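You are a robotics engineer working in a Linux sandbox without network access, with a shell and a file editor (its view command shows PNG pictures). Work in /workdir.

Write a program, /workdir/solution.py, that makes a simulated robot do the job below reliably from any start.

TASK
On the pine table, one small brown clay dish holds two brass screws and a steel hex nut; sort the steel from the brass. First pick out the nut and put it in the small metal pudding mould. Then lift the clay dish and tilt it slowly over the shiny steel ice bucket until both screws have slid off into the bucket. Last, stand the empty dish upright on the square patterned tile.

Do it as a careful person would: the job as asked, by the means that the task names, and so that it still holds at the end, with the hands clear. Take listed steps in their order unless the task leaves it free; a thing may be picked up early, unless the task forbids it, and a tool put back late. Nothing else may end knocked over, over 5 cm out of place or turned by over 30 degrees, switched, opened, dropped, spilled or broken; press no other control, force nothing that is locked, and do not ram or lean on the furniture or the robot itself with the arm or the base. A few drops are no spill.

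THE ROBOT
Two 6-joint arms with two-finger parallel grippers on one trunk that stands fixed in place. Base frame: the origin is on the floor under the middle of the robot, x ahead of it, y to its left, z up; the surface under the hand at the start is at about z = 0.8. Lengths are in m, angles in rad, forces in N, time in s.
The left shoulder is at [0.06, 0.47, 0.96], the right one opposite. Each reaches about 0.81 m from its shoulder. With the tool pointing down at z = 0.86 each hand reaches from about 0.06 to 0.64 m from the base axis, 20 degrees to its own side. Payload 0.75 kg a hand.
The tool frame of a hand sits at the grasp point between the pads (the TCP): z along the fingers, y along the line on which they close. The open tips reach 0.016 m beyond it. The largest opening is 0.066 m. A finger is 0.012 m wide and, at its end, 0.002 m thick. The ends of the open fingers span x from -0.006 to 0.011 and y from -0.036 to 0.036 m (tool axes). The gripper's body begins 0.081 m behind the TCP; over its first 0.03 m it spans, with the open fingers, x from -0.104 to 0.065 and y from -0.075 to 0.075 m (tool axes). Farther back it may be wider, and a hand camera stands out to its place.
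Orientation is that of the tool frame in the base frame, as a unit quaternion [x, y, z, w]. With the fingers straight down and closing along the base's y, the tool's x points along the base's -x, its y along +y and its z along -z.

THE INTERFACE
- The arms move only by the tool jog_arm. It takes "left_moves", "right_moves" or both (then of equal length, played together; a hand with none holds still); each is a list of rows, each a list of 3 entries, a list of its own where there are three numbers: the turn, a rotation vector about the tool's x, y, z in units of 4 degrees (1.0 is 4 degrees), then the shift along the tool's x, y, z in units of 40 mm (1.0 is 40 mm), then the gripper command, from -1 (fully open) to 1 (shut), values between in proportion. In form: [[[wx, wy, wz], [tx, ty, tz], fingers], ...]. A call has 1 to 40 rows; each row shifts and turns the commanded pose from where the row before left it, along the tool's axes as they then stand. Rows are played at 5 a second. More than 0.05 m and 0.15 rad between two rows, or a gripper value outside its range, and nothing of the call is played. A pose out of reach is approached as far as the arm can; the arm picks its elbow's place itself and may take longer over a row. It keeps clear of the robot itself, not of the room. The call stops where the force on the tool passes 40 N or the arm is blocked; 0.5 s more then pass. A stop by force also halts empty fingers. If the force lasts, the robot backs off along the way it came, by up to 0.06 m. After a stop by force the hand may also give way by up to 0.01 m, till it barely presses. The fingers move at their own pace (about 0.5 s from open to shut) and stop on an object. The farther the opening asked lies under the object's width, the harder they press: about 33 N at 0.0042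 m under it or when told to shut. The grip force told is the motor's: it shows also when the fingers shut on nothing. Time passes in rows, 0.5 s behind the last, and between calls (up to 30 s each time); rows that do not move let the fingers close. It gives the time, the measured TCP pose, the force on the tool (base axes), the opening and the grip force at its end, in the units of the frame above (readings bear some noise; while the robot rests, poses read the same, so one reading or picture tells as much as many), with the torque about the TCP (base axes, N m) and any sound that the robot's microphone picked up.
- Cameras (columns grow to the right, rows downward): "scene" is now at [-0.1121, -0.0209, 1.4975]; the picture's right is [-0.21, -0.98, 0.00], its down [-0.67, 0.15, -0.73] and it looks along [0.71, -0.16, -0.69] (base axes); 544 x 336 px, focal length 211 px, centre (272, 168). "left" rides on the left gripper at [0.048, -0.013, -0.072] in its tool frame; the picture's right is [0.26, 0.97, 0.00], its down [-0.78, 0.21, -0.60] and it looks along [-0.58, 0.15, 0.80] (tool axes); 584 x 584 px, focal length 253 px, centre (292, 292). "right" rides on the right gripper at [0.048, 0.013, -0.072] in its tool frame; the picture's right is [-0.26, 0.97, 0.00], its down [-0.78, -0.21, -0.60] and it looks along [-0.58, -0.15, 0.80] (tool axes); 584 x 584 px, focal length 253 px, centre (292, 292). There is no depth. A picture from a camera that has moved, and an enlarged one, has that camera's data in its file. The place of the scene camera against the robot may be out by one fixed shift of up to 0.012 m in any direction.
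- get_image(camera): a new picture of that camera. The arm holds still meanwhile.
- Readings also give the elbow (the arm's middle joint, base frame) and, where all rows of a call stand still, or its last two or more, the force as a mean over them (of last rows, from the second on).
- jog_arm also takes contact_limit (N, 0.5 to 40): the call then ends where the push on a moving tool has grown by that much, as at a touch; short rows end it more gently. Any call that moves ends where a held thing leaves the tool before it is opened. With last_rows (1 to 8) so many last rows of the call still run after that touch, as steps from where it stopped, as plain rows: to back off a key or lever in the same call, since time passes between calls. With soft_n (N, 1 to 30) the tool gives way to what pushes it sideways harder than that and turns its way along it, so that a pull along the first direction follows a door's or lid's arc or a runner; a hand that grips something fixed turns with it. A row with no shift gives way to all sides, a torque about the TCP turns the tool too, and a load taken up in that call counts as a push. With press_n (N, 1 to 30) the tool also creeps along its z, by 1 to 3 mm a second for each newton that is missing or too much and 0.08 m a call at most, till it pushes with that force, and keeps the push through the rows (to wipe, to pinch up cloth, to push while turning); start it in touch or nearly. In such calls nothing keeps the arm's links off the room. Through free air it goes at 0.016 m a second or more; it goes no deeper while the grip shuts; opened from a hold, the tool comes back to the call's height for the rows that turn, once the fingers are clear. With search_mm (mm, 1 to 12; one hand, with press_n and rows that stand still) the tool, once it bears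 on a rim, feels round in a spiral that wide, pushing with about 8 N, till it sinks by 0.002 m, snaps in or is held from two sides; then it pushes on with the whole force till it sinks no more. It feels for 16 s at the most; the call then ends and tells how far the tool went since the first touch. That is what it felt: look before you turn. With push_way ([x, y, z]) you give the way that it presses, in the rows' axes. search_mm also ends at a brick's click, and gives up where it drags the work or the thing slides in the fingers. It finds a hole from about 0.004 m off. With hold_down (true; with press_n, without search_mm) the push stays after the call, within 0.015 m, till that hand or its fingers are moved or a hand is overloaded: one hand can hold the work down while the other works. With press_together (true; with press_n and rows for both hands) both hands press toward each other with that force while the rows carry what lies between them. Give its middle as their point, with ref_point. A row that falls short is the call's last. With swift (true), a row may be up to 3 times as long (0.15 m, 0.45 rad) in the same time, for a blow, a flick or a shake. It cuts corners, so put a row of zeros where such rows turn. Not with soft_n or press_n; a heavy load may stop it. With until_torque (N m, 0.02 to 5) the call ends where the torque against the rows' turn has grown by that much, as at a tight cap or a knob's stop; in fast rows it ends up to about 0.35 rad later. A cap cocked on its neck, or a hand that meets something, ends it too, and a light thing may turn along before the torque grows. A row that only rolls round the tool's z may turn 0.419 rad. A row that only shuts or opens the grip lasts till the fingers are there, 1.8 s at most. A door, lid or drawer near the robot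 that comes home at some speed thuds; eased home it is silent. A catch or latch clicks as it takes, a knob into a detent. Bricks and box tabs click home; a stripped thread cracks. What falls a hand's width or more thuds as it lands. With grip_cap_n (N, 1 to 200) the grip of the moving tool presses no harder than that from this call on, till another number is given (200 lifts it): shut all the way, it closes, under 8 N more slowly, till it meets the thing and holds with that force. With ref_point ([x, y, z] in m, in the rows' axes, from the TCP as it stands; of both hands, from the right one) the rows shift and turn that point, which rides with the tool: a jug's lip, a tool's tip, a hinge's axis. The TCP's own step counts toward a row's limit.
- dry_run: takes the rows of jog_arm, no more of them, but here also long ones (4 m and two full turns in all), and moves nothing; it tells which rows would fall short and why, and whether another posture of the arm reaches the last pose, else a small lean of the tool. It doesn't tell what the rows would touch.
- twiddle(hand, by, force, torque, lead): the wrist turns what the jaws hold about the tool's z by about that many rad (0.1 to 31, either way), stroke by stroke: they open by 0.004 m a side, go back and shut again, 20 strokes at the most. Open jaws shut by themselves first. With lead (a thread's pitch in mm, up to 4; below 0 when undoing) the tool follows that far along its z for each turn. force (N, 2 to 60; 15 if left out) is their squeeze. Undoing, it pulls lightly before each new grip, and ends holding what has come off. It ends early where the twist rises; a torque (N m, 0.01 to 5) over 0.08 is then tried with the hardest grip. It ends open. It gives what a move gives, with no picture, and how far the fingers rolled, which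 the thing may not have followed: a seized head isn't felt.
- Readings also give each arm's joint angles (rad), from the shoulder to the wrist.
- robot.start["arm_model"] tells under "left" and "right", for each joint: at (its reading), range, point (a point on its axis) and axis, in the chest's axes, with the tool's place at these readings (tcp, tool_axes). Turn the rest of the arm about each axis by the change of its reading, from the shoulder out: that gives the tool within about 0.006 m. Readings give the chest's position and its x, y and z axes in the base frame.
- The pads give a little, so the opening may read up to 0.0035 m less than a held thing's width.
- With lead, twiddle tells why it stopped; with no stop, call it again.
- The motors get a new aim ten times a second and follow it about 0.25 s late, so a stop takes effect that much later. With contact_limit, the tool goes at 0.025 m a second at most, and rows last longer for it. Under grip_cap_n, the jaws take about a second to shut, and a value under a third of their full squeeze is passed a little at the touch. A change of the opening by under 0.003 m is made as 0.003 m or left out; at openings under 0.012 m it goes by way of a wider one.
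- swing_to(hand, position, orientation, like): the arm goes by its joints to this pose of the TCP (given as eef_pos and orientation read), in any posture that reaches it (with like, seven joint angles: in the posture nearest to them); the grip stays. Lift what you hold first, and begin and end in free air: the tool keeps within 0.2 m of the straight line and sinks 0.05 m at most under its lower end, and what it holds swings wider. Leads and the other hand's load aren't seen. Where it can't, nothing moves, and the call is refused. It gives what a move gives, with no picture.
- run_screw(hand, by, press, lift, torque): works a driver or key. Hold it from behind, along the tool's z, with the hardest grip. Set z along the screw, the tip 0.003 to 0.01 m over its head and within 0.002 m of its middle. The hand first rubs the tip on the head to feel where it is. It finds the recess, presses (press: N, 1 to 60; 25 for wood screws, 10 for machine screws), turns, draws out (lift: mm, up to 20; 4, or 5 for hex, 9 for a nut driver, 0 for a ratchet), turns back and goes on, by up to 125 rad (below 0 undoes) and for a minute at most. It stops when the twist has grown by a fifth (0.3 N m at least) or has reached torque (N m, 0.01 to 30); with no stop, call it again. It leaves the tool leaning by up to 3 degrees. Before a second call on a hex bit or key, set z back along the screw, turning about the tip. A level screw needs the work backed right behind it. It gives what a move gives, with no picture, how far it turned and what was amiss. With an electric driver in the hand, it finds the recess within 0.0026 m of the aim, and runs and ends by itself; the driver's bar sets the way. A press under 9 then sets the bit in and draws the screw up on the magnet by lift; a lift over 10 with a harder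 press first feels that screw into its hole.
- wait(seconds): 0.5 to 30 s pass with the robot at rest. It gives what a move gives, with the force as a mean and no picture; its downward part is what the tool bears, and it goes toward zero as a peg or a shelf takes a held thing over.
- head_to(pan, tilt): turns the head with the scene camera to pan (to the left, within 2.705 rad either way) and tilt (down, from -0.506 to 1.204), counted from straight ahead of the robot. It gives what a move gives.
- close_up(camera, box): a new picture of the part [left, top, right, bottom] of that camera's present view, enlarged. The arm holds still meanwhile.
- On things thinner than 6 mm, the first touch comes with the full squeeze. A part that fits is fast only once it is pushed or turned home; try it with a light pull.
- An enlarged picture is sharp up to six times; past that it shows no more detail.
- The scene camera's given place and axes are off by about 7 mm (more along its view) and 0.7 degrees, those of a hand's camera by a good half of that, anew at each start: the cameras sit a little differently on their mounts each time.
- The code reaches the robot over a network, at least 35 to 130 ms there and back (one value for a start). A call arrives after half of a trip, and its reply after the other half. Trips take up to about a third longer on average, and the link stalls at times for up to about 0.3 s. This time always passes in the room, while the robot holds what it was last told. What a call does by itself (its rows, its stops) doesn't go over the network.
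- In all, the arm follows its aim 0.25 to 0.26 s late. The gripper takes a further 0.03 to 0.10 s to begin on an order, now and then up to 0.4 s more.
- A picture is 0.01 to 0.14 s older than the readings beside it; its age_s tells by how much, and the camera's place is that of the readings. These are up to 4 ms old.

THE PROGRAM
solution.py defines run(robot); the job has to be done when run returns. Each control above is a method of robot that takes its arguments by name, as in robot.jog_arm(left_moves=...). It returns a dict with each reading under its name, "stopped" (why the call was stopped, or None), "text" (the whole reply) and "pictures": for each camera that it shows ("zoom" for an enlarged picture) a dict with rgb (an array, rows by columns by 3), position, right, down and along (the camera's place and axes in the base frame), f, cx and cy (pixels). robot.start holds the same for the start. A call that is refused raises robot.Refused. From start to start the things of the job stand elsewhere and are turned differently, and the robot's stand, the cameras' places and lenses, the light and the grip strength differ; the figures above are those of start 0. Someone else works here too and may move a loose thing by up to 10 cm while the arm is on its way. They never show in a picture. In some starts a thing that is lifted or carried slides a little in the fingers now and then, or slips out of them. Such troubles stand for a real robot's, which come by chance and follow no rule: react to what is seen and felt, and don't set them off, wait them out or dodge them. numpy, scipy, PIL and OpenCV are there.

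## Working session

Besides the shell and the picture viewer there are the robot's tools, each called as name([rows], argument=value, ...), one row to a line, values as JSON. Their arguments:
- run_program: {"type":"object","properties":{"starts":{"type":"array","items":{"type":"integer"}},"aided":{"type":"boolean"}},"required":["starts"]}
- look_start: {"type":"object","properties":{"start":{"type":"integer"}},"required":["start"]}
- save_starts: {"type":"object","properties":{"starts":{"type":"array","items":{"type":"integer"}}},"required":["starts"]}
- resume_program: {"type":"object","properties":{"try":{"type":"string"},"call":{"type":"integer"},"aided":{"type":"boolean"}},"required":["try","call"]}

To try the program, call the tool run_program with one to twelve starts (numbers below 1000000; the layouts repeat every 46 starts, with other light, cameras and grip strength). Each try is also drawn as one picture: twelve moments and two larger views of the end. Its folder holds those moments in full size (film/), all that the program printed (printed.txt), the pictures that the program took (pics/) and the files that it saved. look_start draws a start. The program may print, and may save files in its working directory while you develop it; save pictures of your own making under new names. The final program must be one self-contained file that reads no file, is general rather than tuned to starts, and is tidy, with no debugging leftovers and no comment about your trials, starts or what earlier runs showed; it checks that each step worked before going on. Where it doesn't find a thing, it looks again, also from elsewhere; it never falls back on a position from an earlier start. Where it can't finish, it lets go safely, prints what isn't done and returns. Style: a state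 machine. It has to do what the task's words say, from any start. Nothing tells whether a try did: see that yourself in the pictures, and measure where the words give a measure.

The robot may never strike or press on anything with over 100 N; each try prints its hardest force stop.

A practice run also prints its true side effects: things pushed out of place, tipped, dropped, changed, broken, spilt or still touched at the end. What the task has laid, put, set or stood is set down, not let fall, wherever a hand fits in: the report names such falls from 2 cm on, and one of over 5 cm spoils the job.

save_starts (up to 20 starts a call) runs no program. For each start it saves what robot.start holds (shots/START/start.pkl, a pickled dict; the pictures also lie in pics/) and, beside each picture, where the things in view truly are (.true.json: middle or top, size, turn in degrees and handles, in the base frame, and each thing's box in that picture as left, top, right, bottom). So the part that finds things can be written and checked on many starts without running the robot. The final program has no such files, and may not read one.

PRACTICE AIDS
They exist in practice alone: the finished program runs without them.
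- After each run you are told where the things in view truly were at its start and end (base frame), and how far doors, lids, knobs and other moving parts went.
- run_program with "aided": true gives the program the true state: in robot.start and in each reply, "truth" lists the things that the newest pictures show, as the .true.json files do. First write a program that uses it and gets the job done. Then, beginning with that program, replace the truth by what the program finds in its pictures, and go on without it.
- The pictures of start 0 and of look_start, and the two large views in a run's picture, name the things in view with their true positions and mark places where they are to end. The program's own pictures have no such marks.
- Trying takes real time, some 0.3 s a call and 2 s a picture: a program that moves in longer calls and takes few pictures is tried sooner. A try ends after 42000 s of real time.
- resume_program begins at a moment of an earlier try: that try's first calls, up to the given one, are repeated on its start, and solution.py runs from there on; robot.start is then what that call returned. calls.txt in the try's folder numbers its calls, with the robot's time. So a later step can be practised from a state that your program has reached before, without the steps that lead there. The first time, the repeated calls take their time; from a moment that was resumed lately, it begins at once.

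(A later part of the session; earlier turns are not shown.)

```bash
cd /workdir && cat src/60_job.py
```

```text
# ---------------------------------------------------------------- the job

HEAD = {"pan": 0.0, "tilt": 0.85}
WORK_AREA = np.stack(combinations(np.arange(0.27, 0.76, 0.006), np.arange(-0.58, 0.58, 0.006), [TABLE_Z]), -1)
SOUND_HOLD, SHALLOW_HOLD = 0.016, 0.022  # heights of the finger ends on the dish's wall
FARTHEST_MOVE = 0.17  # how far from its last place a thing is looked for
MOST_SETBACKS, MOST_REPEATS, MOST_POURS, MOST_STEPS = 14, 5, 4, 120
MISHAPS = (Setback, np.linalg.LinAlgError, cv2.error)  # a picture that cannot be made out is a setback too


class Job:
    """The state machine.  Every state is a method that returns the next state, or None at the end."""

    def __init__(self, robot):
        self.link = Link(robot)
        self.arms = [Arm(self.link, side) for side in SIDES]
        self.arm = self.arms[0]  # the arm at work
        self.plan = None  # what it is to do next
        self.onward = {}  # for each arm, what the rest of the step costs with each hold on the dish
        self.things = {}  # places as the scene camera sees them
        self.portraits = {}  # scene views of each thing at its place
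        self.overview = self.wide = self.first_wide = self.first_things = None
        self.open_places = WORK_AREA  # where the things of the job may stand
        self.part = None  # the nut or stray screw that is to be picked up before the dish
        self.litter = np.zeros((0, 3))  # the brass in the dish, from the dish's place
        self.strips, self.failed_grips, self.passed_over, self.setbacks = [], [], [], []
        self.hand_overs = self.pours = self.counts_due = 0
        self.nut_sorted = self.poured = self.dish_stood = self.screw_lost = False

    def run(self):
        state = self.survey
        for _ in range(MOST_STEPS):
            try:
                state = state()
            except MISHAPS as setback:
                self.report(setback)
                hopeless = len(self.setbacks) >= MOST_SETBACKS or self.setbacks.count(str(setback)) >= MOST_REPEATS
                state = None if hopeless else self.recover
            if state is None:
                break
        if self.screw_lost or not (self.nut_sorted and self.poured and self.dish_stood):
            self.give_up()

    def report(self, setback):
        self.setbacks.append(str(setback))
        print("Setback:", setback)

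    @property
    def cargo(self):
        return self.part.kind if self.part else "dish"

    @property
    def goal(self):
        return {"nut": "mould", "screw": "dish", "dish": "tile" if self.poured else "bucket"}[self.cargo]

    @property
    def looseness(self):
        """How far a held dish has slid out of the fingers, from 0 to 1."""
        return float(ramp(self.arm.hold[0][2], SOUND_HOLD, SHALLOW_HOLD)) if self.arm.load == "dish" else 0.0

    # ------------------------------------------------------------ looking

    def offset(self, arm):
        known = [each.offset for each in (arm, *self.arms) if each.offset is not None]
        return known[0] if known else np.zeros(3)

    def world(self, arm):
        """The things that stand on the table, in this arm's reckoning."""
        return {kind: place + self.offset(arm) for kind, place in self.things.items() if kind != arm.load}

    def scene_view(self, points=None, show_load=False):
        """The scene camera's picture with the arms masked out, enlarged to frame the given points."""
        if points is None:
            view = self.overview = View(self.link.picture("scene"))
        else:
            size, pixels = np.array(self.overview.seen.shape[::-1]), self.overview.project(points)
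            box = size * np.clip((np.ptp(pixels, axis=0) / size).max(), 1 / 6, 1)
            corner = np.clip((pixels.min(0) + pixels.max(0) - box) / 2, 0, size - box)
            view = View(self.link.picture("scene", np.r_[corner, corner + box].round().astype(int).tolist()))
        for arm in self.arms:
            centres, radii = body_balls(arm, arm.q, arm.gap, None if show_load else arm.dish_hold)
            view.hide_balls(centres - self.offset(arm), radii + (0.03 if arm.offset is None else 0.015))
        return view

    def hand_view(self, arm):
        return hand_view(self.link.picture(arm.side), arm.read_pose, arm.gap, arm.camera_error, arm.lean)

    def look_around(self):
        """Views through the cameras of the empty hands, from one standpoint after another, each with its offset."""
        views = []
        for arm in [arm for arm in self.arms if not arm.load]:
            for pose in lookouts(arm):
                self.travel(arm, pose)
                views.append((self.hand_view(arm), self.offset(arm)))
            self.step_aside(arm)
        return views

    def calibrate(self, arm):
        """Finds the fingers in their own camera, against one piece of table or another."""
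        for yaw in (0.0, 0.6, -0.6):
            self.travel(arm, park_pose(arm, yaw))
            arm.camera_error = camera_error(View(self.link.picture(arm.side)), arm.read_pose, arm.gap)
            if arm.camera_error is not None:
                return
        arm.camera_error = np.zeros(3)

    def look_for(self, kind, centre, radius):
        """An enlarged scene view, and where it shows a thing within this radius (or None)."""
        frame = [centre + ring(radius + SHAPES[kind].reach, z, 8) for z in (0, SHAPES[kind].height)]
        view = self.scene_view(np.vstack(frame), show_load=kind == "dish")
        return view, locate(view, kind, places_round(centre, radius, 0.004))

    def note_place(self, kind, place, view):
        stayed = kind in self.things and length(place - self.things[kind]) < 0.008
        self.portraits[kind] = [view] + (self.portraits[kind][1:] if stayed else [])
        self.things[kind] = place

    def search(self, kind, guesses):
        """Takes a closer look at each of these places till it finds the thing."""
        for guess in guesses:
            view, place = self.look_for(kind, guess, 0.04)
            if place is not None:
                self.note_place(kind, place, view)
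                return True
        return False

    def find_things(self):
        """Finds all that stands on the table; what the scene camera misses, the hands' cameras look for."""
        if self.overview is None:
            self.link.call("head_to", **HEAD)
            self.scene_view()
        self.wide = self.scene_view(np.vstack([WORK_AREA, WORK_AREA + 0.1 * UP]))
        regions = {kind: self.open_places for kind in without(SHAPES, self.arm.load)}
        for kind in without(self.things, "dish"):
            regions[kind] = self.open_places[level(self.open_places - self.things[kind]) < FARTHEST_MOVE]
        missing = [kind for kind in regions if not self.search(kind, likeliest(self.wide, kind, regions[kind]))]
        if self.arm.load != "dish" and "dish" not in missing and "tile" in self.things:
            if level(self.things["dish"] - self.things["tile"]) < 0.09:
                top = on_tile(self.things)[2] + 0.02
                self.things["dish"] = self.wide.crossing(self.things["dish"] + 0.02 * UP, top) - 0.02 * UP
                missing = [kind for kind in missing if kind != "tile"]
        views = self.look_around() if missing else []
        for kind in missing:
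            seen = [(locate(view, kind, regions[kind] + offset), offset) for view, offset in views]
            guesses = [place - offset for place, offset in seen if place is not None]
            if not guesses and not {"mould": self.nut_sorted, "bucket": self.poured}.get(kind):
                raise Setback(f"the {kind} is not to be found")
            if guesses and not self.search(kind, guesses):
                place = np.median(guesses, 0)
                self.note_place(kind, place, self.look_for(kind, place, 0.04)[0])
        if not self.strips:
            self.portray_table()

    def front(self):
        """How near to the robot a thing may stand on the table."""
        return table_front(self.wide, min(place[0] for place in self.things.values())) + 0.02

    def strip_view(self, cells):
        return self.scene_view(cells[::100, ::100].reshape(-1, 3))

    def portray_table(self):
        """Notes how the table looks at first, so that its clutter is never taken for a thing of the job."""
        self.first_wide, self.first_things = self.wide, dict(self.things)
        self.open_places = WORK_AREA[bareness(self.wide, WORK_AREA, 0.04, self.things) > 0.6]
        for y in np.arange(-0.48, 0.5, 0.24):
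            cells = level_grid(np.array([self.front() + 0.19, y, TABLE_Z + 0.003]), 0.2)[:, 50:-50]
            view = self.strip_view(cells)
            self.strips.append((cells, metal(view, cells), view.clear_of(self.things, cells)))

    def find_strays(self):
        """The nut and the screws that lie loose on the table, the nut first."""
        moved = {kind: place for kind, place in self.first_things.items() if level(self.things[kind] - place) > 0.01}
        parts = []
        for cells, before, known in self.strips:
            view = self.strip_view(cells)
            vacated = view.under(moved, cells)
            bare = (known | vacated) & view.clear_of(self.things, cells)
            parts += loose_parts(view, cells, bare, 0.25, before * ~vacated)
        parts = [part for part in parts if all(length(part.place - place) > 0.02 for place in self.passed_over)]
        return sorted(parts, key=lambda part: part.kind)

    def confirm(self, *kinds):
        """Makes sure that these things are still where they were."""
        for kind in kinds:
            known = self.things[kind]
            view, place = self.look_for(kind, known, 0.125)
            shift = np.nan if place is None else level(place - known)
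            if shift < 0.012:
                continue
            alike = np.fmax.reduce([resemblance(view, earlier, kind, known) for earlier in self.portraits[kind]])
            self.portraits[kind][1:] = [view]
            if alike < 0.3 or (shift > 0.035 and not alike > 0.6):
                raise Setback(f"the {kind} is not where it was")

    def sight(self, kind, radius):
        """Finds a thing with the hand's camera and learns the arm's errors from it.  Returns the straightened view."""
        arm = self.arm
        view, expected = self.hand_view(arm), self.world(arm)[kind]
        place = align(view, kind, expected, radius)
        if place is None or abs(place[2] - expected[2]) > 0.03:
            raise Setback(f"the {arm.side} camera does not find the {kind} standing")
        if length(place - expected) > (0.05 if arm.offset is None else 0.025):
            self.things[kind] = at_height(place - self.offset(arm), self.things[kind][2])
            if length(place - expected) > radius:
                raise Setback(f"the {kind} is not where it was")
        arm.lean, arm.offset = view.lean, place - self.things[kind]
        return view

    def sight_part(self, part, close):
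        """The part as the hand's camera finds it, from close by or from a stand-off."""
        arm = self.arm
        if part.in_dish:
            view = self.sight("dish", 0.012 if close else 0.11)
            dish = self.world(arm)["dish"]
            floor = dish + DISH_FLOOR * UP
            seen = find_nut(view, at_height(part.place, floor[2]), 0.012) if close else find_nut(view, floor, 0.04)
            seen = seen and replace(seen, in_dish=True, litter=find_brass(view, dish))
        else:
            view, radius = self.hand_view(arm), 0.02 if close else 0.05
            seen = part.kind == "nut" and find_nut(view, part.place, radius, 0.008 if close else 1e-5)
            cells = level_grid(part.place + 0.003 * UP, radius + 0.03)
            near = loose_parts(view, cells, view.clear_of(self.world(arm), cells), 0.18)
            near = [each for each in near if each.kind == part.kind]
            seen = seen or min(near, key=lambda each: length(each.place - part.place), default=None)
            if not seen and not close:
                self.passed_over.append(self.part.place)
        if not seen:
            raise Setback(f"the {arm.side} camera does not find the {part.kind}")
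        return seen

    def sight_load(self):
        """Learns from the scene camera's view of the held dish by how much the arm is off in this posture."""
        arm = self.arm
        reckoned = held_place(arm.hold, arm.pose)
        place = self.look_for("dish", reckoned - arm.offset, 0.035)[1]
        if place is not None:
            arm.offset = reckoned - place

    def check_hold(self):
        """Measures how the dish now sits in the fingers, and looks whether there is brass in it."""
        arm = self.arm
        view = self.hand_view(arm)
        view.straighten(swing(UP, arm.pose[1] @ arm.hold[1][2]))
        place = align(view, "dish", held_place(arm.hold, (view.tip, view.lean.T @ arm.read_pose[1])), 0.012)
        if place is not None:
            arm.hold = facing(view.tip - place, view.lean.T @ arm.read_pose[1])
            self.note_brass(find_brass(view, place))

    def note_brass(self, brass):
        if len(brass) and self.pours < MOST_POURS:
            self.poured = False

    # ------------------------------------------------------------ moving

    def travel(self, arm, pose, within=None):
        arm.follow(route(arm, pose, self.world(arm)))
        if within:
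            arm.settle(pose, within)

    def step_aside(self, arm):
        """Takes an arm out of the scene camera's way; with a load it stays low and over the table."""
        if arm.load:
            self.travel(arm, waiting_pose(arm, self.world(arm)))
        elif length(arm.pose[0] - park_pose(arm)[0]) > 0.05:
            self.travel(arm, park_pose(arm))

    def approach(self, target, axes):
        """Goes to where the hand's camera sees the target, and looks whether anything has moved meanwhile."""
        arm = self.arm
        self.travel(arm, stand_off(arm, target, axes, self.world(arm)))
        self.confirm(*self.world(arm))

    def hover(self, kind, above, axes, within):
        """Brings the hand to a point counted from a thing's place, steering by its camera.  Returns the last view."""
        for _ in range(3):
            tip = self.world(self.arm)[kind] + above
            if self.arm.joints((tip, axes))[1] > LONGEST_STRETCH + 0.009:
                raise Setback(f"the {kind} is beyond the {self.arm.side} arm's reach")
            self.travel(self.arm, (tip, axes), within)
            view = self.sight(kind, 0.03)
            if length(self.world(self.arm)[kind] + above - tip) < 0.008:
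                break
        return view

    def set_down(self, place, pose):
        """Brings the load to a place, lowers it till the ground bears it, lets go and draws the hand clear."""
        arm = self.arm
        from_place = pose[0] - place - self.offset(arm)
        self.travel(arm, withdrawn(arm, pose, 0.04 * UP))
        self.confirm(*self.world(arm))
        if arm.load == "dish":
< truncated lines 294-337 >
...s, np.where(bare > 0.7, cramped, np.inf)

    def relay_spots(self, ways):
        """Bare spots, each with the cost of taking the cargo up there and bringing it to its goal."""
        spots, cramped = self.bare_spots()
        taking = np.full(len(spots), np.inf)
        for arm, (holds, costs) in ways.items():
            best = np.argsort(costs)[:min(np.isfinite(costs).sum(), 9)]
            if len(best):
                costs = self.spot_costs(arm, (holds[0][best], holds[1][best]), spots) + costs[best]
                taking = np.minimum(taking, costs.min(1))
        return spots, HAND_OVER_COST * (1 + self.hand_overs) + cramped + taking

    def laying(self, spots, costs):
        """The best way to set the load down on one of these spots."""
        arm = self.arm
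        distances = level(spots - held_place(arm.hold, arm.pose))
        costs = costs + self.spot_costs(arm, arm.hold, spots) + (1 + 15 * self.looseness) * distances
        spot = spots[np.argmin(costs)]
        choice = best_pose(arm, *stand_costs(arm, arm.hold, spot + self.offset(arm), self.world(arm)))
        return replace(choice, cost=costs.min(), details=spot)

    # ------------------------------------------------------------ states

    def survey(self):
        """With both arms out of the way, finds everything and decides what is left to do."""
        for arm in self.arms:
            if arm.camera_error is None:
                self.calibrate(arm)
            self.step_aside(arm)
        self.find_things()
        if self.arm.load:
            return self.choose_way
        dish = self.things["dish"]
        view = self.scene_view(dish + ring(0.11, 0.015))
        self.litter = find_brass(view, dish) - dish
        self.note_brass(self.litter)
        nut = find_nut(view, dish + DISH_FLOOR * UP, 0.04)
        self.part = nut and replace(nut, in_dish=True, litter=dish + self.litter)
        if not nut and (self.pours or self.setbacks or not self.nut_sorted):
            self.part = next(iter(self.find_strays()), None)
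        if self.cargo == "nut":
            self.nut_sorted = False
        elif not self.nut_sorted:
            return self.seek_nut
        if self.part:
            return self.choose_pinch
        if self.poured and self.counts_due:
            return self.count_screws
        self.dish_stood = self.dish_stood and self.poured and stands_on_tile(view, self.first_wide, self.things)
        return None if self.dish_stood else self.choose_dish_grip

    def seek_nut(self):
        """The scene camera does not show the nut: the hands look into dish and mould, and over the table."""
        for vessel in ("dish", "mould"):
            plan = cheapest(drop_in(arm, vessel, self.world(arm)) for arm in self.arms)
            if not np.isfinite(plan.cost):
                continue
            self.arm = arm = plan.arm
            self.approach(plan.pose[0], plan.pose[1])
            self.sight(vessel, 0.11)
            view = self.hover(vessel, 0.085 * UP - 0.04 * plan.pose[1][:, 0], plan.pose[1], 0.005)
            place = self.world(arm)[vessel]
            nut = vessel == "dish" and find_nut(view, place + DISH_FLOOR * UP, 0.04)
            self.step_aside(arm)
            if nut:
                self.part = replace(nut, in_dish=True, litter=find_brass(view, place)).shifted(-arm.offset)
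                return self.choose_pinch
            if vessel == "mould" and holds_nut(view, place):
                self.nut_sorted = True
                return self.survey
        for view, offset in self.look_around():
            nut = find_nut(view, at_height(view.tip, TABLE_Z) + [0.08, 0, offset[2]], 0.2)
            if nut:
                self.part = nut.shifted(-offset)
                return self.choose_pinch
        raise Setback("the nut is not to be found")

    def choose_pinch(self):
        drops = [drop_in(arm, self.goal, self.world(arm)).cost for arm in self.arms]
        grips = [pinch(arm, self.part.shifted(self.offset(arm)), self.world(arm)) for arm in self.arms]
        self.plan = cheapest(replace(grip, cost=grip.cost + min(drop, min(drops) + HAND_OVER_COST + 1))
                             for grip, drop in zip(grips, drops))
        if not np.isfinite(self.plan.cost):
            if self.cargo == "screw":
                self.passed_over.append(self.part.place)
                self.screw_lost = True
            raise Setback(f"the {self.cargo} or the {self.goal} is out of reach")
        self.arm = self.plan.arm
        return self.pick_part

    def pick_part(self):
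        arm, plan = self.arm, self.plan
        arm.set_gap(NUT_GAP)
        for _ in range(2):
            self.approach(self.part.place + self.offset(arm), plan.pose[1])
            part = self.sight_part(self.part.shifted(self.offset(arm)), close=False)
            plan = pinch(arm, part, self.world(arm), arm.pose[1], self.failed_grips)
            if not np.isfinite(plan.cost):
                raise Setback(f"there is no grip on the {part.kind}")
            if length(turn_of(plan.pose[1] @ arm.pose[1].T)) < 0.45:
                break
        pose = plan.pose
        self.travel(arm, lifted(pose, 0.035))
        for _ in range(3):
            arm.glide(lifted(pose, 0.018))
            arm.settle(lifted(pose, 0.018), 0.002)
            shift = self.sight_part(part, close=True).place - part.place
            part, pose = part.shifted(shift), (pose[0] + shift, pose[1])
            if length(shift) < 0.005:
                break
        arm.glide(lifted(pose, 0.011), 0.004)
        arm.settle(lifted(pose, 0.011), 0.001)
        if part.in_dish:
            arm.glide(lifted(pose, -0.003), 0.003, learn=False)
        else:
            arm.touch_down(pose)
        arm.set_gap(0)
        least, most = HELD_GAPS[part.kind]
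        if not (0.0125 if part.in_dish else least) < arm.gap < most:
            self.failed_grips.append(pose[1])
            self.release(NUT_GAP)
            raise Setback(f"the fingers did not close on the {part.kind} alone")
        arm.load, arm.hold = part.kind, (pose[0] - part.place, arm.pose[1])
        arm.glide(withdrawn(arm, arm.pose, 0.05 * UP), 0.006)
        return self.choose_way

    def choose_way(self):
        """With the load in hand: on to its goal, or down on the table to be taken up anew."""
        arm, things = self.arm, self.world(self.arm)
        if arm.load == "dish":
            self.check_hold()
        if self.goal == "bucket":
            self.plan, state = pour(arm, arm.hold, things), self.pour_screws
            self.plan.cost += 5 * HAND_OVER_COST * self.looseness
        elif self.goal == "tile":
            self.plan = best_pose(arm, *stand_costs(arm, arm.hold, on_tile(things), without(things, "tile")))
            state = self.stand_dish
        else:
            self.plan, state = drop_in(arm, self.goal, things), self.put_part
        if self.plan.cost > HAND_OVER_COST + 1:
            relay = self.laying(*self.relay_spots(self.ways_on()))
            if self.plan.cost >= relay.cost + 1:
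                self.plan, state = relay, self.hand_over
        return state

    def hand_over(self):
        if not np.isfinite(self.plan.cost):
            raise Setback(f"neither the {self.goal} nor a place to set the {self.cargo} down is in reach")
        self.set_down(self.plan.details, self.plan.pose)
        self.hand_overs += 1
        return self.survey

    def put_part(self):
        """Lays the nut in the mould, or a stray screw back in the dish."""
        arm, vessel = self.arm, self.goal
        self.approach(self.world(arm)[vessel] + 0.015 * UP, self.plan.pose[1])
        self.sight(vessel, 0.11)
        plan = drop_in(arm, vessel, self.world(arm))
        if not np.isfinite(plan.cost):
            return self.choose_way
        target, axes = plan.pose[0] - self.world(arm)[vessel], plan.pose[1]
        self.hover(vessel, at_height(target, 0.064), axes, 0.002)
        pose = self.world(arm)[vessel] + target, axes
        arm.glide(lifted(pose, 0.03), 0.006)
        arm.settle(lifted(pose, 0.03), 0.002)
        arm.glide(pose, 0.005, learn=False)
        if arm.pose[0][2] > pose[0][2] + 0.01:
            raise Setback(f"the hand does not get into the {vessel}")
        self.let_go_inside(pose)
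        arm.glide(withdrawn(arm, pose, 0.075 * UP), 0.006)
        self.hand_overs = 0
        if vessel == "mould":
            self.nut_sorted = holds_nut(self.sight("mould", 0.03), self.world(arm)["mould"])
        else:
            self.poured = False
        return self.survey

    def choose_dish_grip(self):
        ways = self.ways_on()
        spots, costs = self.relay_spots(ways)
        best = np.argsort(costs)[:40]
        for arm, (holds, direct) in ways.items():
            relayed = (self.spot_costs(arm, holds, spots[best]) + costs[best, None]).min(0)
            self.onward[arm] = np.minimum(direct, rim_holds(arm)[1] + relayed)
        self.plan = cheapest(rim_grip(arm, self.world(arm), self.litter, self.onward[arm]) for arm in self.arms)
        if not np.isfinite(self.plan.cost):
            raise Setback(f"the dish or the {self.goal} is out of reach")
        self.arm = self.plan.arm
        return self.pick_dish

    def pick_dish(self):
        arm, plan = self.arm, self.plan
        arm.set_gap(RIM_GAP)
        self.approach(0.6 * self.world(arm)["dish"] + 0.4 * plan.pose[0], plan.pose[1])
        view = self.sight("dish", 0.11)
        dish = self.world(arm)["dish"]
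        litter = np.vstack([self.litter, find_brass(view, dish) - dish])
        plan = rim_grip(arm, self.world(arm), litter, self.onward[arm], arm.pose[1])
        if not np.isfinite(plan.cost):
            raise Setback("there is no grip on the dish")
        target, axes = plan.pose[0] - dish, plan.pose[1]
        wall = UP + np.tan(WALL_LEAN) * heading(bearing(target))
        self.hover("dish", target + 0.042 * wall, axes, 0.003)
        pose = self.world(arm)["dish"] + target + 0.014 * wall, axes
        arm.glide(pose, 0.006)
        arm.settle(pose, 0.002)
        self.sight("dish", 0.012)
        pose = self.world(arm)["dish"] + target, axes
        arm.glide(pose, 0.004, learn=False)
        if arm.pose[0][2] > pose[0][2] + 0.002:
            arm.settle(pose, 0.002)
        if arm.pose[0][2] > pose[0][2] + 0.006:
            raise Setback("the fingers do not get down beside the dish's wall")
        arm.set_gap(0)
        if not HELD_GAPS["dish"][0] < arm.gap < HELD_GAPS["dish"][1]:
            self.release(RIM_GAP)
            raise Setback("the fingers did not close on the dish's wall alone")
        arm.load, arm.hold = "dish", facing(arm.pose[0] - self.world(arm)["dish"], arm.pose[1])
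        arm.glide(withdrawn(arm, arm.pose_at(way_out(arm, arm.q, self.world(arm))), 0.035 * UP), 0.005)
        return self.choose_way

    def pour_screws(self):
        arm, plan = self.arm, self.plan

        def tip(first, last, step):
            poses = pour_poses(arm, arm.hold, self.world(arm)["bucket"], *plan.details, degrees(first, last, step))
            arm.follow(arm.joints(poses)[0])

        if held_place(arm.hold, arm.pose)[0] - arm.offset[0] < self.front() + 0.75 * EDGE_ROOM:
            inland = self.laying(*self.bare_spots())
            if np.isfinite(inland.cost):
                self.travel(arm, lifted(inland.pose, 0.025))
        self.travel(arm, plan.pose, 0.005)
        planned = arm.hold
        self.check_hold()
        if length(arm.hold[0] - planned[0]) > 0.007:
            return self.choose_way
        self.confirm("bucket")
        tip(0, 55, 2.5)
        try:
            self.confirm("bucket")
        except Setback:
            tip(55, 0, -5)
            raise
        self.pours, self.hand_overs = self.pours + 1, 0
        tip(55, 120, 2.5)
        self.poured, self.counts_due = True, 2
        arm.play([], rests=8)
        tip(120, 0, -5)
        self.check_hold()
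        if self.poured:
            return self.choose_way
        self.plan = self.laying(*self.relay_spots(self.ways_on()))
        return self.hand_over

    def count_screws(self):
        """Looks into the bucket; if a screw is missing, it looks once more after a new survey."""
        plan = cheapest(peer_down(arm, self.world(arm)["bucket"], self.world(arm)) for arm in self.arms)
        self.counts_due -= 1
        if not np.isfinite(plan.cost):
            raise Setback("no hand can look into the bucket")
        self.arm = arm = plan.arm
        arm.set_gap(FULL_GAP)
        self.travel(arm, plan.pose)
        self.screw_lost = screws_in(self.hand_view(arm), self.world(arm)["bucket"]) < 2
        if not self.screw_lost:
            self.counts_due = 0
        return self.seek_screw if self.screw_lost and not self.counts_due else self.survey

    def seek_screw(self):
        """The scene camera does not show a missing screw: the hands look over the table round the bucket."""
        for view, offset in self.look_around():
            cells = level_grid(self.things["bucket"] + offset + 0.003 * UP, 0.2)
            bare = view.clear_of({kind: place + offset for kind, place in self.things.items()}, cells)
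            for part in [part.shifted(-offset) for part in loose_parts(view, cells, bare, 0.18)]:
                was_bare = bareness(self.first_wide, part.place[None], 0.03, self.first_things)[0] > 0.9
                if part.kind == "screw" and was_bare:
                    self.part = part
                    return self.choose_pinch
        return self.survey

    def stand_dish(self):
        self.set_down(on_tile(self.things), self.plan.pose)
        self.dish_stood = True
        return self.survey

    def recover(self):
        """After a setback: lets go of what is not held soundly, draws the hand clear and looks again."""
        arm = self.arm
        if arm.load and arm.gap < HELD_GAPS[arm.load][0]:
            self.release(0.02)
        arm.follow(way_up(arm, self.world(arm)))
        return self.survey

    def give_up(self):
        """Sets down what is held, draws the hands clear and tells what is left undone."""
        for attempt in range(4):
            try:
                self.recover()
                if self.arm.load:
                    if attempt == 0:
                        self.survey()
                    plan = self.laying(*self.bare_spots())
                    self.set_down(plan.details, plan.pose)
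                self.step_aside(self.arm)
                break
            except MISHAPS as setback:
                self.report(setback)
        steps = {
            "the nut is not in the mould": self.nut_sorted,
            "the screws are not both in the bucket": self.poured and not self.screw_lost,
            "the dish is not on the tile": self.dish_stood,
            f"the {self.arm.load} is still held": not self.arm.load,
        }
        print("Not done:", "; ".join(text for text, done in steps.items() if not done))


def run(robot):
    Job(robot).run()
```

```bash
cd /workdir && cat src/10_head.py src/20_kin.py src/50_plan.py
```

```text
"""Sort the steel from the brass.

The nut goes from the clay dish into the pudding mould, the screws are poured into the ice bucket,
and the dish is stood on the tile.  The scene camera finds the things, a planner picks arm and
posture, the hand cameras steer the last centimetres, and a state machine checks every step.
"""
from dataclasses import dataclass, field, replace

import cv2
import numpy as np
from scipy.ndimage import gaussian_filter1d
from scipy.spatial import cKDTree
from scipy.spatial.transform import Rotation

TABLE_Z = 0.8
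UP = np.array([0.0, 0.0, 1.0])
SIDES = ("left", "right")


@dataclass(frozen=True)
class Shape:
    """A thing taken as round: its greatest radius, its height, its inner radii at foot and top, its floor."""
    reach: float
    height: float
    hollow: tuple = None
    floor: float = 0.0


SHAPES = {
    "dish": Shape(0.06, 0.033, (0.044, 0.053), 0.006),
    "mould": Shape(0.039, 0.049, (0.025, 0.036), 0.004),
    "bucket": Shape(0.078, 0.118, floor=0.006),
    "tile": Shape(0.064, 0.008),
}
DISH_FLOOR = SHAPES["dish"].floor
NUT_WIDTH, NUT_HEIGHT = 0.0175, 0.008
SCREW_AREA = 170  # square millimetres that a lying screw covers
HELD_GAPS = {"nut": (0.006, 0.0215), "screw": (0.0015, 0.012), "dish": (0.0015, 0.013)}  # openings of a sound grip


@dataclass
class Part:
    """A nut or a screw: the point of the ground under it, a bearing to grip it in, and what lies about."""
    kind: str
    place: np.ndarray
    across: float
    in_dish: bool = False
    litter: np.ndarray = field(default_factory=lambda: np.zeros((0, 3)))

    def shifted(self, offset):
        return replace(self, place=self.place + offset, litter=self.litter + offset)

# ---------------------------------------------------------------- geometry and kinematics

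SHOULDER = {"left": np.array([0.06, 0.47, 0.96]), "right": np.array([0.06, -0.47, 0.96])}
UPPER_ARM, UPPER_BEND, FOREARM = np.hypot(0.3, 0.0595), np.arctan2(0.0595, 0.3), 0.3
WRIST_TO_TCP = np.array([0.0, 0.0, 0.1998])
TCP_TO_TIP = np.array([0.003, 0.0, 0.016])  # a hand's "tip" is the point midway between its finger ends
WRIST_TO_TIP = WRIST_TO_TCP + TCP_TO_TIP
FULL_GAP = 0.066


def turn(vector):
    """Rotation matrices for rotation vectors (any leading shape)."""
    vector = np.asarray(vector, float)
    return Rotation.from_rotvec(vector.reshape(-1, 3)).as_matrix().reshape(vector.shape[:-1] + (3, 3))


def turn_of(matrix):
    return Rotation.from_matrix(matrix).as_rotvec()


def swing(first, second):
    """The shortest rotations that take the first unit vectors into the second."""
    axis = np.cross(first, second)
    sine = np.maximum(length(axis), 1e-12)
    return turn(axis * (np.arctan2(sine, (first * second).sum(-1)) / sine)[..., None])


def about(axis, angle):
    """Rotation matrices about coordinate axis 0, 1 or 2."""
    angle = np.asarray(angle, float)
    matrix = np.zeros(angle.shape + (3, 3))
    i, j = (axis + 1) % 3, (axis + 2) % 3
    matrix[..., axis, axis] = 1
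    matrix[..., i, i] = matrix[..., j, j] = np.cos(angle)
    matrix[..., j, i] = np.sin(angle)
    matrix[..., i, j] = -matrix[..., j, i]
    return matrix


def apply(matrix, vector):
    return (matrix @ np.asarray(vector, float)[..., None])[..., 0]


def inverse(matrix):
    return np.swapaxes(matrix, -1, -2)


def length(vector):
    return np.linalg.norm(vector, axis=-1)


def level(vector):
    """The length of a vector's level part."""
    return length(vector[..., :2])


def heading(angle):
    angle = np.asarray(angle, float)
    return np.stack([np.cos(angle), np.sin(angle), np.zeros_like(angle)], -1)


def bearing(vector):
    return np.arctan2(vector[..., 1], vector[..., 0])


def at_height(point, z):
    return np.array([point[0], point[1], z])


def ring(radius, z, count=48):
    return radius * heading(np.arange(count) * 2 * np.pi / count) + z * UP


def combinations(*axes):
    """All combinations of the given values, one flat array per axis."""
    return [grid.ravel() for grid in np.meshgrid(*axes, indexing="ij")]


def degrees(first, last, step):
    return np.radians(np.arange(first, last + step / 2, step))


def elbow_of(side, q):
    return SHOULDER[side] + apply(about(2, q[..., 0]) @ about(1, q[..., 1]), [0.0595, 0.0, 0.3])


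def forward(side, q):
    """Tip position and tool axes for the joint angles q."""
    forearm = about(2, q[..., 0]) @ about(1, q[..., 1] + q[..., 2])
    axes = forearm @ about(2, q[..., 3]) @ about(1, q[..., 4]) @ about(2, q[..., 5])
    return elbow_of(side, q) + FOREARM * forearm[..., 2] + apply(axes, WRIST_TO_TIP), axes


def joints_for(side, tip, axes):
    """Joint angles (elbow up, wrist unflipped) and the distance from the shoulder to the wrist."""
    wrist = tip - apply(axes, WRIST_TO_TIP) - SHOULDER[side]
    stretch = length(wrist)
    cosine = np.clip((stretch ** 2 - UPPER_ARM ** 2 - FOREARM ** 2) / (2 * UPPER_ARM * FOREARM), -1, 1)
    bend = np.arccos(cosine)
    lean = np.arctan2(length(wrist[..., :2]), wrist[..., 2])
    lean = lean - np.arctan2(FOREARM * np.sin(bend), UPPER_ARM + FOREARM * cosine)
    waist = bearing(wrist)
    rest = inverse(about(2, waist) @ about(1, lean + bend)) @ axes
    q = [waist, lean - UPPER_BEND, bend + UPPER_BEND, np.arctan2(rest[..., 1, 2], rest[..., 0, 2]),
         np.arccos(np.clip(rest[..., 2, 2], -1, 1)), np.arctan2(rest[..., 2, 1], -rest[..., 2, 0])]
    return np.stack(q, -1), stretch


def blend(start, end, step, angle):
    """Poses on the straight way from one pose to another, the first left out."""
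    rotation = turn_of(end[1] @ start[1].T)
    count = int(max(1, np.ceil(length(end[0] - start[0]) / step), np.ceil(length(rotation) / angle)))
    return [(start[0] + (end[0] - start[0]) * t, turn(rotation * t) @ start[1])
            for t in np.arange(1, count + 1) / count]


def lifted(pose, height):
    return pose[0] + height * UP, pose[1]


# ---------------------------------------------------------------- planning

JOINT_LOW = np.array([-2.6, -1.7, 0.1, -2.8, 0.3, -2.7])
JOINT_HIGH = np.array([2.6, 1.17, 3.0, 2.8, 2.1, 2.7])
EASY_STRETCH, LONGEST_STRETCH = 0.57, 0.592  # from the shoulder to the wrist
NUT_GAP, RIM_GAP = 0.027, 0.026
WALL_LEAN = np.radians(14)
YAWS = degrees(0, 350, 10)
TILTS = degrees(0, 120, 15)
HAND_OVER_COST = 4.0
EDGE_ROOM = 0.1  # a load is best kept this far in from the table's front
CLEAR_Z = 0.965  # a hand at this height passes over all the things


@dataclass
class Choice:
    """A way to do one step; an infinite cost says that there is none."""
    cost: float
    arm: Arm = None
    pose: tuple = None
    details: tuple = None


def cheapest(choices):
    return min(choices, key=lambda choice: choice.cost, default=Choice(np.inf))


def without(things, *kinds):
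    return {kind: place for kind, place in things.items() if kind not in kinds}


def excess(value, free, scale):
    return (np.maximum(value - free, 0) / scale) ** 2


def finger_points(gap, backs):
    """The outer corners of both fingers at these distances behind the tip, in tool axes."""
    back, front, sign = combinations(backs, [0, 1], [-1, 1])
    x = np.where(front, 0.006 + 0.2 * back, -0.004 - 0.34 * back)
    return np.stack([x, sign * (gap / 2 + 0.0015 + 0.43 * back), -back], -1)


def body_balls(arm, q, gap, hold=None):
    """Centres and radii of balls that stand for hand, forearm and a held dish."""
    fingers = finger_points(gap, [0.0, 0.006, 0.013, 0.022, 0.033, 0.047, 0.065])
    balls = [[*point, 0.0] for point in fingers]
    balls += [[x, y, -0.11, 0.018] for x in (-0.02, 0.012) for y in (-0.06, -0.02, 0.02, 0.06)]
    balls += [[0.05, 0, -0.102, 0.025], [-0.06, 0, -0.125, 0.03], [-0.09, 0, -0.125, 0.03], [0, 0, -0.16, 0.04]]
    if hold is not None:
        shell = np.vstack([ring(0.012, 0.0, 3), ring(0.03, 0.0, 8), ring(0.051, 0.0, 12), ring(0.06, 0.03, 16)])
        balls += [[*point, 0.0] for point in (shell - hold[0]) @ hold[1]]
    balls = np.array(balls)
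    tip, axes = arm.pose_at(q)
    wrist = tip - apply(axes, WRIST_TO_TIP)
    forearm = wrist[..., None, :] + np.linspace(0, 1, 6)[:, None] * (elbow_of(arm.side, q) - wrist)[..., None, :]
    centres = np.concatenate([tip[..., None, :] + balls[:, :3] @ inverse(axes), forearm], -2)
    return centres, np.r_[balls[:, 3], np.full(6, 0.04)]


def clearance(balls, things):
    """The least room between the balls and the things, which are round and may be hollow."""
    centres, radii = balls
    least = np.full(centres.shape[:-2], 1.0)
    for kind, place in things.items():
        shape, offset = SHAPES[kind], centres - place
        r, z = length(offset[..., :2]), offset[..., 2]
        room = np.hypot(np.maximum(r - shape.reach, 0), np.maximum(z - shape.height, 0))
        room += np.minimum(np.maximum(r - shape.reach, z - shape.height), 0)
        if shape.hollow:
            room = np.maximum(room, np.interp(z, [0, shape.height], shape.hollow) - r)
        least = np.minimum(least, (room - radii).min(-1))
    return least


def posture_cost(q, stretch):
    cost = excess(stretch, 0.53, 0.035) + excess(stretch, 0.575, 0.007)
    cost += excess(-q[..., 4], -0.65, 0.3) + excess(q[..., 4], 1.9, 0.3) + excess(np.abs(q[..., 5]), 1.2, 1.5)
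    folded = (np.abs(q[..., 5]) > 2.0) & (q[..., 4] > 1.3)
    barred = (stretch > LONGEST_STRETCH) | (q < JOINT_LOW).any(-1) | (q > JOINT_HIGH).any(-1) | folded
    return np.where(barred, np.inf, cost)


def pose_cost(arm, pose, gap, things, margin=0.008):
    """How awkward these poses are for the arm, and how near they bring it to the things and the table."""
    q, stretch = arm.joints(pose)
    cost = posture_cost(q, stretch)
    able = np.isfinite(cost)
    centres, radii = body_balls(arm, q[able], gap)
    headroom = (centres[..., radii > 0, 2] - radii[radii > 0]).min(-1) - TABLE_Z
    room = np.minimum(clearance((centres, radii), things), headroom)
    cost[able] += np.where(room < margin, np.inf, excess(-room, -0.03, 0.015))
    return cost


def litter_room(pose, points, litter):
    """The least level distance from these tool points to small loose things."""
    if not len(litter):
        return np.full(pose[0].shape[:-1], 1.0)
    placed = pose[0][..., None, :] + points @ inverse(pose[1])
    return cKDTree(litter[:, :2]).query(placed[..., :2])[0].min(-1)


def pitched(yaw, pitch):
    """Tool axes with the fingers down and closing across the yaw, the wrist leaning back by the pitch."""
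    return about(2, yaw) @ about(1, np.pi - pitch)


def park_pose(arm, yaw=0.0):
    return np.array([0.3, SHOULDER[arm.side][1], 1.15]), pitched(yaw, 0.0)


def lookouts(arm):
    """Poses from which the hand's camera overlooks the arm's half of the table."""
    side = np.sign(SHOULDER[arm.side][1])
    return [(np.array([0.42, side * y, 1.05]), pitched(0.0, 0.15)) for y in (0.38, 0.14)]


def best_pose(arm, cost, pose, *details):
    best = np.unravel_index(np.argmin(cost), cost.shape)
    return Choice(cost[best], arm, (pose[0][best], pose[1][best]), tuple(detail[best] for detail in details))


def waiting_pose(arm, things):
    """A pose out of the scene camera's way but over the table, with the load turned about the vertical only."""
    x, yaw = combinations(np.arange(0.38, 0.57, 0.03), degrees(-45, 45, 15))
    tips = np.stack([x, np.full_like(x, 0.9 * SHOULDER[arm.side][1]), np.full_like(x, CLEAR_Z)], -1)
    pose = tips, about(2, yaw - arm.q[0]) @ arm.pose[1]
    return best_pose(arm, pose_cost(arm, pose, arm.gap, things) + length(arm.joints(pose)[0] - arm.q), pose).pose


def peer_down(arm, place, things):
    """A pose that has the hand's camera over a place and looking at it between the open fingers."""
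    spin, pitch, back = combinations(YAWS, degrees(0, 50, 5), [0.0, 0.02, 0.04, 0.06])
    yaw = bearing(place - SHOULDER[arm.side])
    axes = pitched(yaw, pitch) @ about(2, spin)
    tip = (place - back[:, None] * heading(yaw) - axes @ arm.eye) * [1, 1, 0] + CLEAR_Z * UP
    sight, wanted = place - tip - axes @ arm.eye, axes @ ([0.012, 0.0, 0.0] - arm.eye)
    askew = np.arccos((sight * wanted).sum(1) / length(sight) / length(wanted))
    cost = pose_cost(arm, (tip, axes), FULL_GAP, things) + excess(askew, 0.08, 0.06) + (back / 0.03) ** 2
    return best_pose(arm, cost, (tip, axes))


def pinch(arm, part, things, like=None, shunned=()):
    """A grip on a small part, with the finger ends on the ground beside it."""
    yaw, pitch, ahead, aside = combinations(degrees(0, 354, 6), degrees(-20, 45, 5),
                                            [0, 0.002, 0.004, 0.006], [-0.002, 0, 0.002])
    period = np.pi / 3 if part.kind == "nut" else np.pi
    skew = (yaw + period / 2) % period - period / 2
    yaw = yaw + part.across + np.pi / 2
    axes = pitched(yaw, pitch)
    tip = part.place + ahead[:, None] * heading(yaw) + aside[:, None] * axes[..., 1]
    tip = tip + 0.005 * np.abs(np.sin(pitch))[:, None] * UP
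    cost = pose_cost(arm, (tip, axes), NUT_GAP, without(things, "dish") if part.in_dish else things, 0.002)
    cost += (pitch / 0.5) ** 2 + (skew / 0.4) ** 2
    cost += 100 * np.abs(aside) + ((ahead - 0.009 * np.sin(pitch)) / 0.003) ** 2
    if part.in_dish:
        room = clearance(body_balls(arm, arm.joints((tip, axes))[0], NUT_GAP), {"dish": things["dish"]})
        cost += np.where(room < 0.001, np.inf, excess(-room, -0.008, 0.004))
    sweep = np.vstack([finger_points(gap, [0.0, 0.004]) for gap in (NUT_GAP - 0.007, NUT_GAP)])
    cost += excess(-litter_room((tip, axes), np.vstack([sweep, sweep * [0, 1, 1]]), part.litter), -0.005, 0.002)
    if like is not None:
        cost += length(turn_of(axes @ like.T)) ** 2
    for failed in shunned:
        cost += 3 * np.exp(-(length(turn_of(axes @ failed.T)) / 0.3) ** 2)
    return best_pose(arm, cost, (tip, axes))


def drop_in(arm, vessel, things):
    """A pose inside the mould or the dish that leaves room to open, and from which a small part comes down gently."""
    yaw, pitch, height, shift = combinations(YAWS, degrees(0, 30, 5), [0.01, 0.0135, 0.017], np.arange(5) * 0.004)
    tip = things[vessel] + (SHAPES[vessel].floor + height)[:, None] * UP + shift[:, None] * heading(yaw)
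    pose = tip, pitched(yaw, pitch)
    cost = pose_cost(arm, pose, 0.022, without(things, vessel)) + (pitch / 0.5) ** 2 + (height / 0.012) ** 2
    room = clearance(body_balls(arm, arm.joints(pose)[0], 0.022), {vessel: things[vessel]})
    cost += np.where(room < 0.003, np.inf, excess(-room, -0.008, 0.0025))
    return best_pose(arm, cost, pose)


def rim_holds(arm):
    """Tool poses in the dish's frame that pinch its wall, and how much each is disliked."""
    pitch, flip = combinations(np.radians([-45, -37, -28, -19, -10, 0, 10, 19, 28, 37, 45]), [1, -1])
    wall = about(1, WALL_LEAN)
    axes = wall @ about(0, pitch) @ pitched(flip * np.pi / 2, 0.0)
    tip = np.array([0.0537, 0.0, 0.023]) + axes[..., 2] * (0.013 / np.cos(pitch))[:, None]
    tip[:, 2] += 0.002 * ramp(np.abs(pitch), 0.45, 0.8)
    in_view = (axes[:, 0, 1] < 0) == (arm.side == "left")
    return facing(tip, axes), (pitch / 0.35) ** 2 + np.where(in_view, 0.0, 1.0)


def holding(hold, place, frame):
    """The tool pose that has a dish, held in this way, at this place and in these axes."""
    return place + apply(frame, hold[0]), frame @ hold[1]


def held_place(hold, pose):
    """Where the thing is that a tool in this pose holds in this way."""
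    return pose[0] - pose[1] @ hold[1].T @ hold[0]


def facing(tip, axes):
    """A hold on the dish, turned about the dish's axis so that the grip lies on its x axis."""
    back = about(2, -bearing(tip))
    return apply(back, tip), back @ axes


def stand_costs(arm, holds, place, things, litter=()):
    """Costs and poses, by hold and yaw, for a hand that holds a thing standing at this place."""
    pose = holding((holds[0][..., None, :], holds[1][..., None, :, :]), place, about(2, YAWS))
    tips = np.vstack([finger_points(RIM_GAP, [0.0, 0.006]), [[0, 0, 0]]])
    return pose_cost(arm, pose, RIM_GAP, things) + excess(-litter_room(pose, tips, litter), -0.006, 0.004), pose


def rim_grip(arm, things, litter, onward, like=None):
    """A grip on the dish's wall; onward tells for each hold what the rest of the way would cost."""
    cost, pose = stand_costs(arm, rim_holds(arm)[0], things["dish"], without(things, "dish"), things["dish"] + litter)
    cost = cost + onward[:, None]
    if like is not None:
        cost += length(turn_of((pose[1] @ like.T).reshape(-1, 3, 3))).reshape(cost.shape) ** 2
    return best_pose(arm, cost, pose)


def goal_costs(arm, goal, things):
    """The holds that the arm can take on what is bound for this goal, and the cost of bringing it there with each."""
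    if goal in ("mould", "dish"):
        pitch = degrees(0, 40, 10)
        return (np.zeros((len(pitch), 3)), pitched(0.0, pitch)), (pitch / 0.5) ** 2 + drop_in(arm, goal, things).cost
    holds, dislike = rim_holds(arm)
    if goal == "bucket":
        return holds, dislike + [pour(arm, hold, things).cost for hold in zip(*holds)]
    return holds, dislike + stand_costs(arm, holds, on_tile(things), without(things, "dish", "tile"))[0].min(1)


def on_tile(things):
    return things["tile"] + SHAPES["tile"].height * UP


def free_spots(things, radius, front):
    """Places between the two arms where the table has room for a thing of this radius, and how cramped each is."""
    x, y = combinations(np.arange(front + radius, 0.62, 0.02), np.arange(-0.24, 0.25, 0.02))
    spots = np.stack([x, y, np.full_like(x, TABLE_Z)], -1)
    room = np.min([level(spots - place) - SHAPES[kind].reach - radius for kind, place in things.items()], 0)
    kept = room >= min(0.012, room.max())
    cramped = excess(-room, -0.06, 0.025) + excess(front + EDGE_ROOM, x, 0.022)
    return spots[kept], np.where(room < 0.012, np.inf, cramped)[kept]


def pour_poses(arm, hold, bucket, lip, way, slack, tilt):
    """Tool poses that tip the dish towards the bearing `way` over the spot of its rim at the angle `lip`."""
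    lip, way, slack, tilt = np.broadcast_arrays(lip, way, slack, tilt)
    frame = about(2, way) @ about(1, tilt) @ about(2, -lip)
    edge = bucket + (SHAPES["bucket"].height + 0.02) * UP - 0.012 * heading(way)
    edge = edge + np.maximum(0.033 * np.cos(tilt) - 0.006 * np.sin(tilt), 0)[..., None] * UP
    edge = edge + 0.008 * np.maximum(np.cos(tilt), 0)[..., None] * UP
    early = np.clip(1 - tilt / np.radians(65), 0, 1)
    edge = edge + (slack * early)[..., None] * heading(bearing(SHOULDER[arm.side] - bucket))
    return holding(hold, edge - apply(frame, 0.057 * heading(lip) + 0.033 * UP), frame)


def pour(arm, hold, things):
    lip, way, slack = combinations(degrees(110, 250, 17.5), degrees(0, 345, 15), [0.0, 0.035, 0.07])
    pose = pour_poses(arm, hold, things["bucket"], lip[:, None], way[:, None], slack[:, None], TILTS)
    q, stretch = arm.joints(pose)
    able = np.isfinite(posture_cost(q, stretch)).all(1) & (np.abs(np.diff(q, axis=1)).max((1, 2)) < 0.7)
    cost = np.full(len(lip), np.inf)
    cost[able] = pose_cost(arm, (pose[0][able], pose[1][able]), 0.005, without(things, "dish"), 0.012).max(1)
    cost += ((lip - np.pi) / 1.5) ** 2 + (slack / 0.1) ** 2
    return best_pose(arm, cost, (pose[0][:, 0], pose[1][:, 0]), lip, way, slack)


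def raised(arm, q, height):
    """Postures with the tip brought up to this height, drawn in where the arm is too short."""
    tip, axes = forward(arm.side, q)
    wrist = tip - apply(axes, WRIST_TO_TIP) - SHOULDER[arm.side]
    z = wrist[..., 2] + np.maximum(height - tip[..., 2], 0)
    share = np.minimum(1, np.sqrt(np.maximum(np.maximum(length(wrist), 0.56) ** 2 - z ** 2, 0.01)) / level(wrist))
    wrist = wrist * [1, 1, 0] * share[..., None] + z[..., None] * UP
    return joints_for(arm.side, SHOULDER[arm.side] + wrist + apply(axes, WRIST_TO_TIP), axes)[0]


def way_out(arm, q, things):
    """The posture, moved aside by as little as lets a held dish rise without catching on a thing beside it."""
    def rooms(postures):
        balls = body_balls(arm, postures, arm.gap, arm.hold)
        return np.array([clearance(balls, {kind: place}) for kind, place in things.items()])

    def room_to_rise(postures):
        return rooms(raised(arm, postures[..., None, :], np.linspace(TABLE_Z + 0.04, CLEAR_Z, 8))).min((0, -1))

    if arm.load != "dish" or room_to_rise(q) > 0.01:
        return q
    tip, axes = forward(arm.side, q)
    shifts = places_round(np.zeros(3), 0.09, 0.01, (0.0, 0.025))
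    aside, stretch = joints_for(arm.side, tip + shifts[:, None] * np.linspace(0, 1, 8)[:, None], axes)
    room = rooms(aside)
    squeeze = (np.minimum(room[..., :1], 0.006) - room).max((0, -1))
    cost = (length(shifts) / 0.04) ** 2 + excess(squeeze, 0.0, 0.001)
    cost += excess(-room_to_rise(aside[:, -1]), -0.014, 0.003)
    cost += excess(stretch[:, -1], max(stretch[0, 0], EASY_STRETCH), 0.006)
    return aside[np.argmin(cost), -1]


def leg(arm, start, end):
    """Postures from one to another; a held dish is kept as level as it is at the two ends."""
    step = 0.02 if arm.load == "dish" else 0.035
    tips, axes = forward(arm.side, np.array([start, end]))
    count = int(1.2 * max(length(tips[1] - tips[0]) / step, np.abs(end - start).max() / (4 * step))) + 1
    share = np.arange(1, count + 1)[:, None] / count
    share = (share + (1 - np.cos(np.pi * share)) / 2) / 2
    q = start + (end - start) * share
    if arm.load != "dish":
        return q
    normals = axes @ arm.hold[1][2]
    tip, axes = forward(arm.side, q)
    wanted = normals[0] + (normals[1] - normals[0]) * share
    righted = swing(axes @ arm.hold[1][2], wanted / length(wanted)[:, None]) @ axes
    return joints_for(arm.side, tip + apply(righted - axes, WRIST_TO_TIP), righted)[0]


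def through(arm, *stops):
    """Postures that lead from the first of these through all the others."""
    return np.vstack([stops[0], *[leg(arm, a, b) for a, b in zip(stops, stops[1:]) if np.abs(b - a).max() > 0.001]])


def route(arm, goal, things):
    """Postures that lead to the goal pose: straight if that is clear, else over the top."""
    here, there = arm.q, arm.joints(goal)[0]
    start, end = way_out(arm, here, things), way_out(arm, there, things)
    least = clearance(body_balls(arm, np.array([start, end]), arm.gap, arm.dish_hold), things).min() - 0.002
    ends = forward(arm.side, np.array([start, end]))[0]
    ways = []
    for height in [0.0, *np.arange(ends[:, 2].min() + 0.02, 1.12, 0.02)]:
        stops = [start, raised(arm, start, height), raised(arm, end, height), end]
        path = through(arm, *stops)
        centres, radii = body_balls(arm, path, arm.gap, arm.dish_hold)
        lowest = (centres[..., 2] - radii).min(-1)
        smooth = np.abs(np.diff(path, axis=0)).max(initial=0) < 0.4 and np.abs(path[:, 5]).max() < 2.95
        if smooth and lowest.min() > min(lowest[0], lowest[-1], TABLE_Z + 0.04) - 0.003:
            room = clearance((centres, radii), things)
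            wanted = np.minimum(least + 0.4 * level(forward(arm.side, path)[0][:, None] - ends).min(1), 0.025)
            if (room > wanted).all():
                return through(arm, here, *stops, there)
            if room.min() >= min(least, 0.004):
                ways.append((round((room - wanted).min() / 0.003), stops))
    if not ways:
        raise Setback(f"there is no clear way for the {arm.side} arm")
    return through(arm, here, *max(ways, key=lambda way: way[0])[1], there)


def way_up(arm, things):
    """Postures that take the hand and its load up, clear of all the things."""
    free = way_out(arm, arm.q, things)
    heights = np.arange(forward(arm.side, free)[0][2], CLEAR_Z, 0.012) + 0.012
    return np.vstack([through(arm, arm.q, free), raised(arm, free, heights)])


def stand_off(arm, target, axes, things):
    """A pose well clear of everything, from which the hand's camera sees the target."""
    back = target - 0.11 * axes[:, 2]
    for height in max(back[2], TABLE_Z + 0.14) + np.arange(0, 0.11, 0.02):
        pose = at_height(back, height), axes
        if clearance(body_balls(arm, arm.joints(pose)[0], NUT_GAP), things) > 0.03:
            break
    return within_reach(arm, pose)


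def within_reach(arm, pose, longest=EASY_STRETCH):
    """The pose, drawn in towards the shoulder if it would stretch the arm too far."""
    wrist = (pose[0] - arm.lean @ pose[1] @ WRIST_TO_TIP - SHOULDER[arm.side]) * [1, 1, 0]
    return pose[0] - wrist / length(wrist) * 1.15 * max(arm.joints(pose)[1] - longest, 0), pose[1]


def withdrawn(arm, pose, shift):
    """The pose, shifted, and drawn in as far as keeps a long arm from stretching any further."""
    return within_reach(arm, (pose[0] + shift, pose[1]), np.clip(arm.joints(pose)[1], EASY_STRETCH, LONGEST_STRETCH))
```

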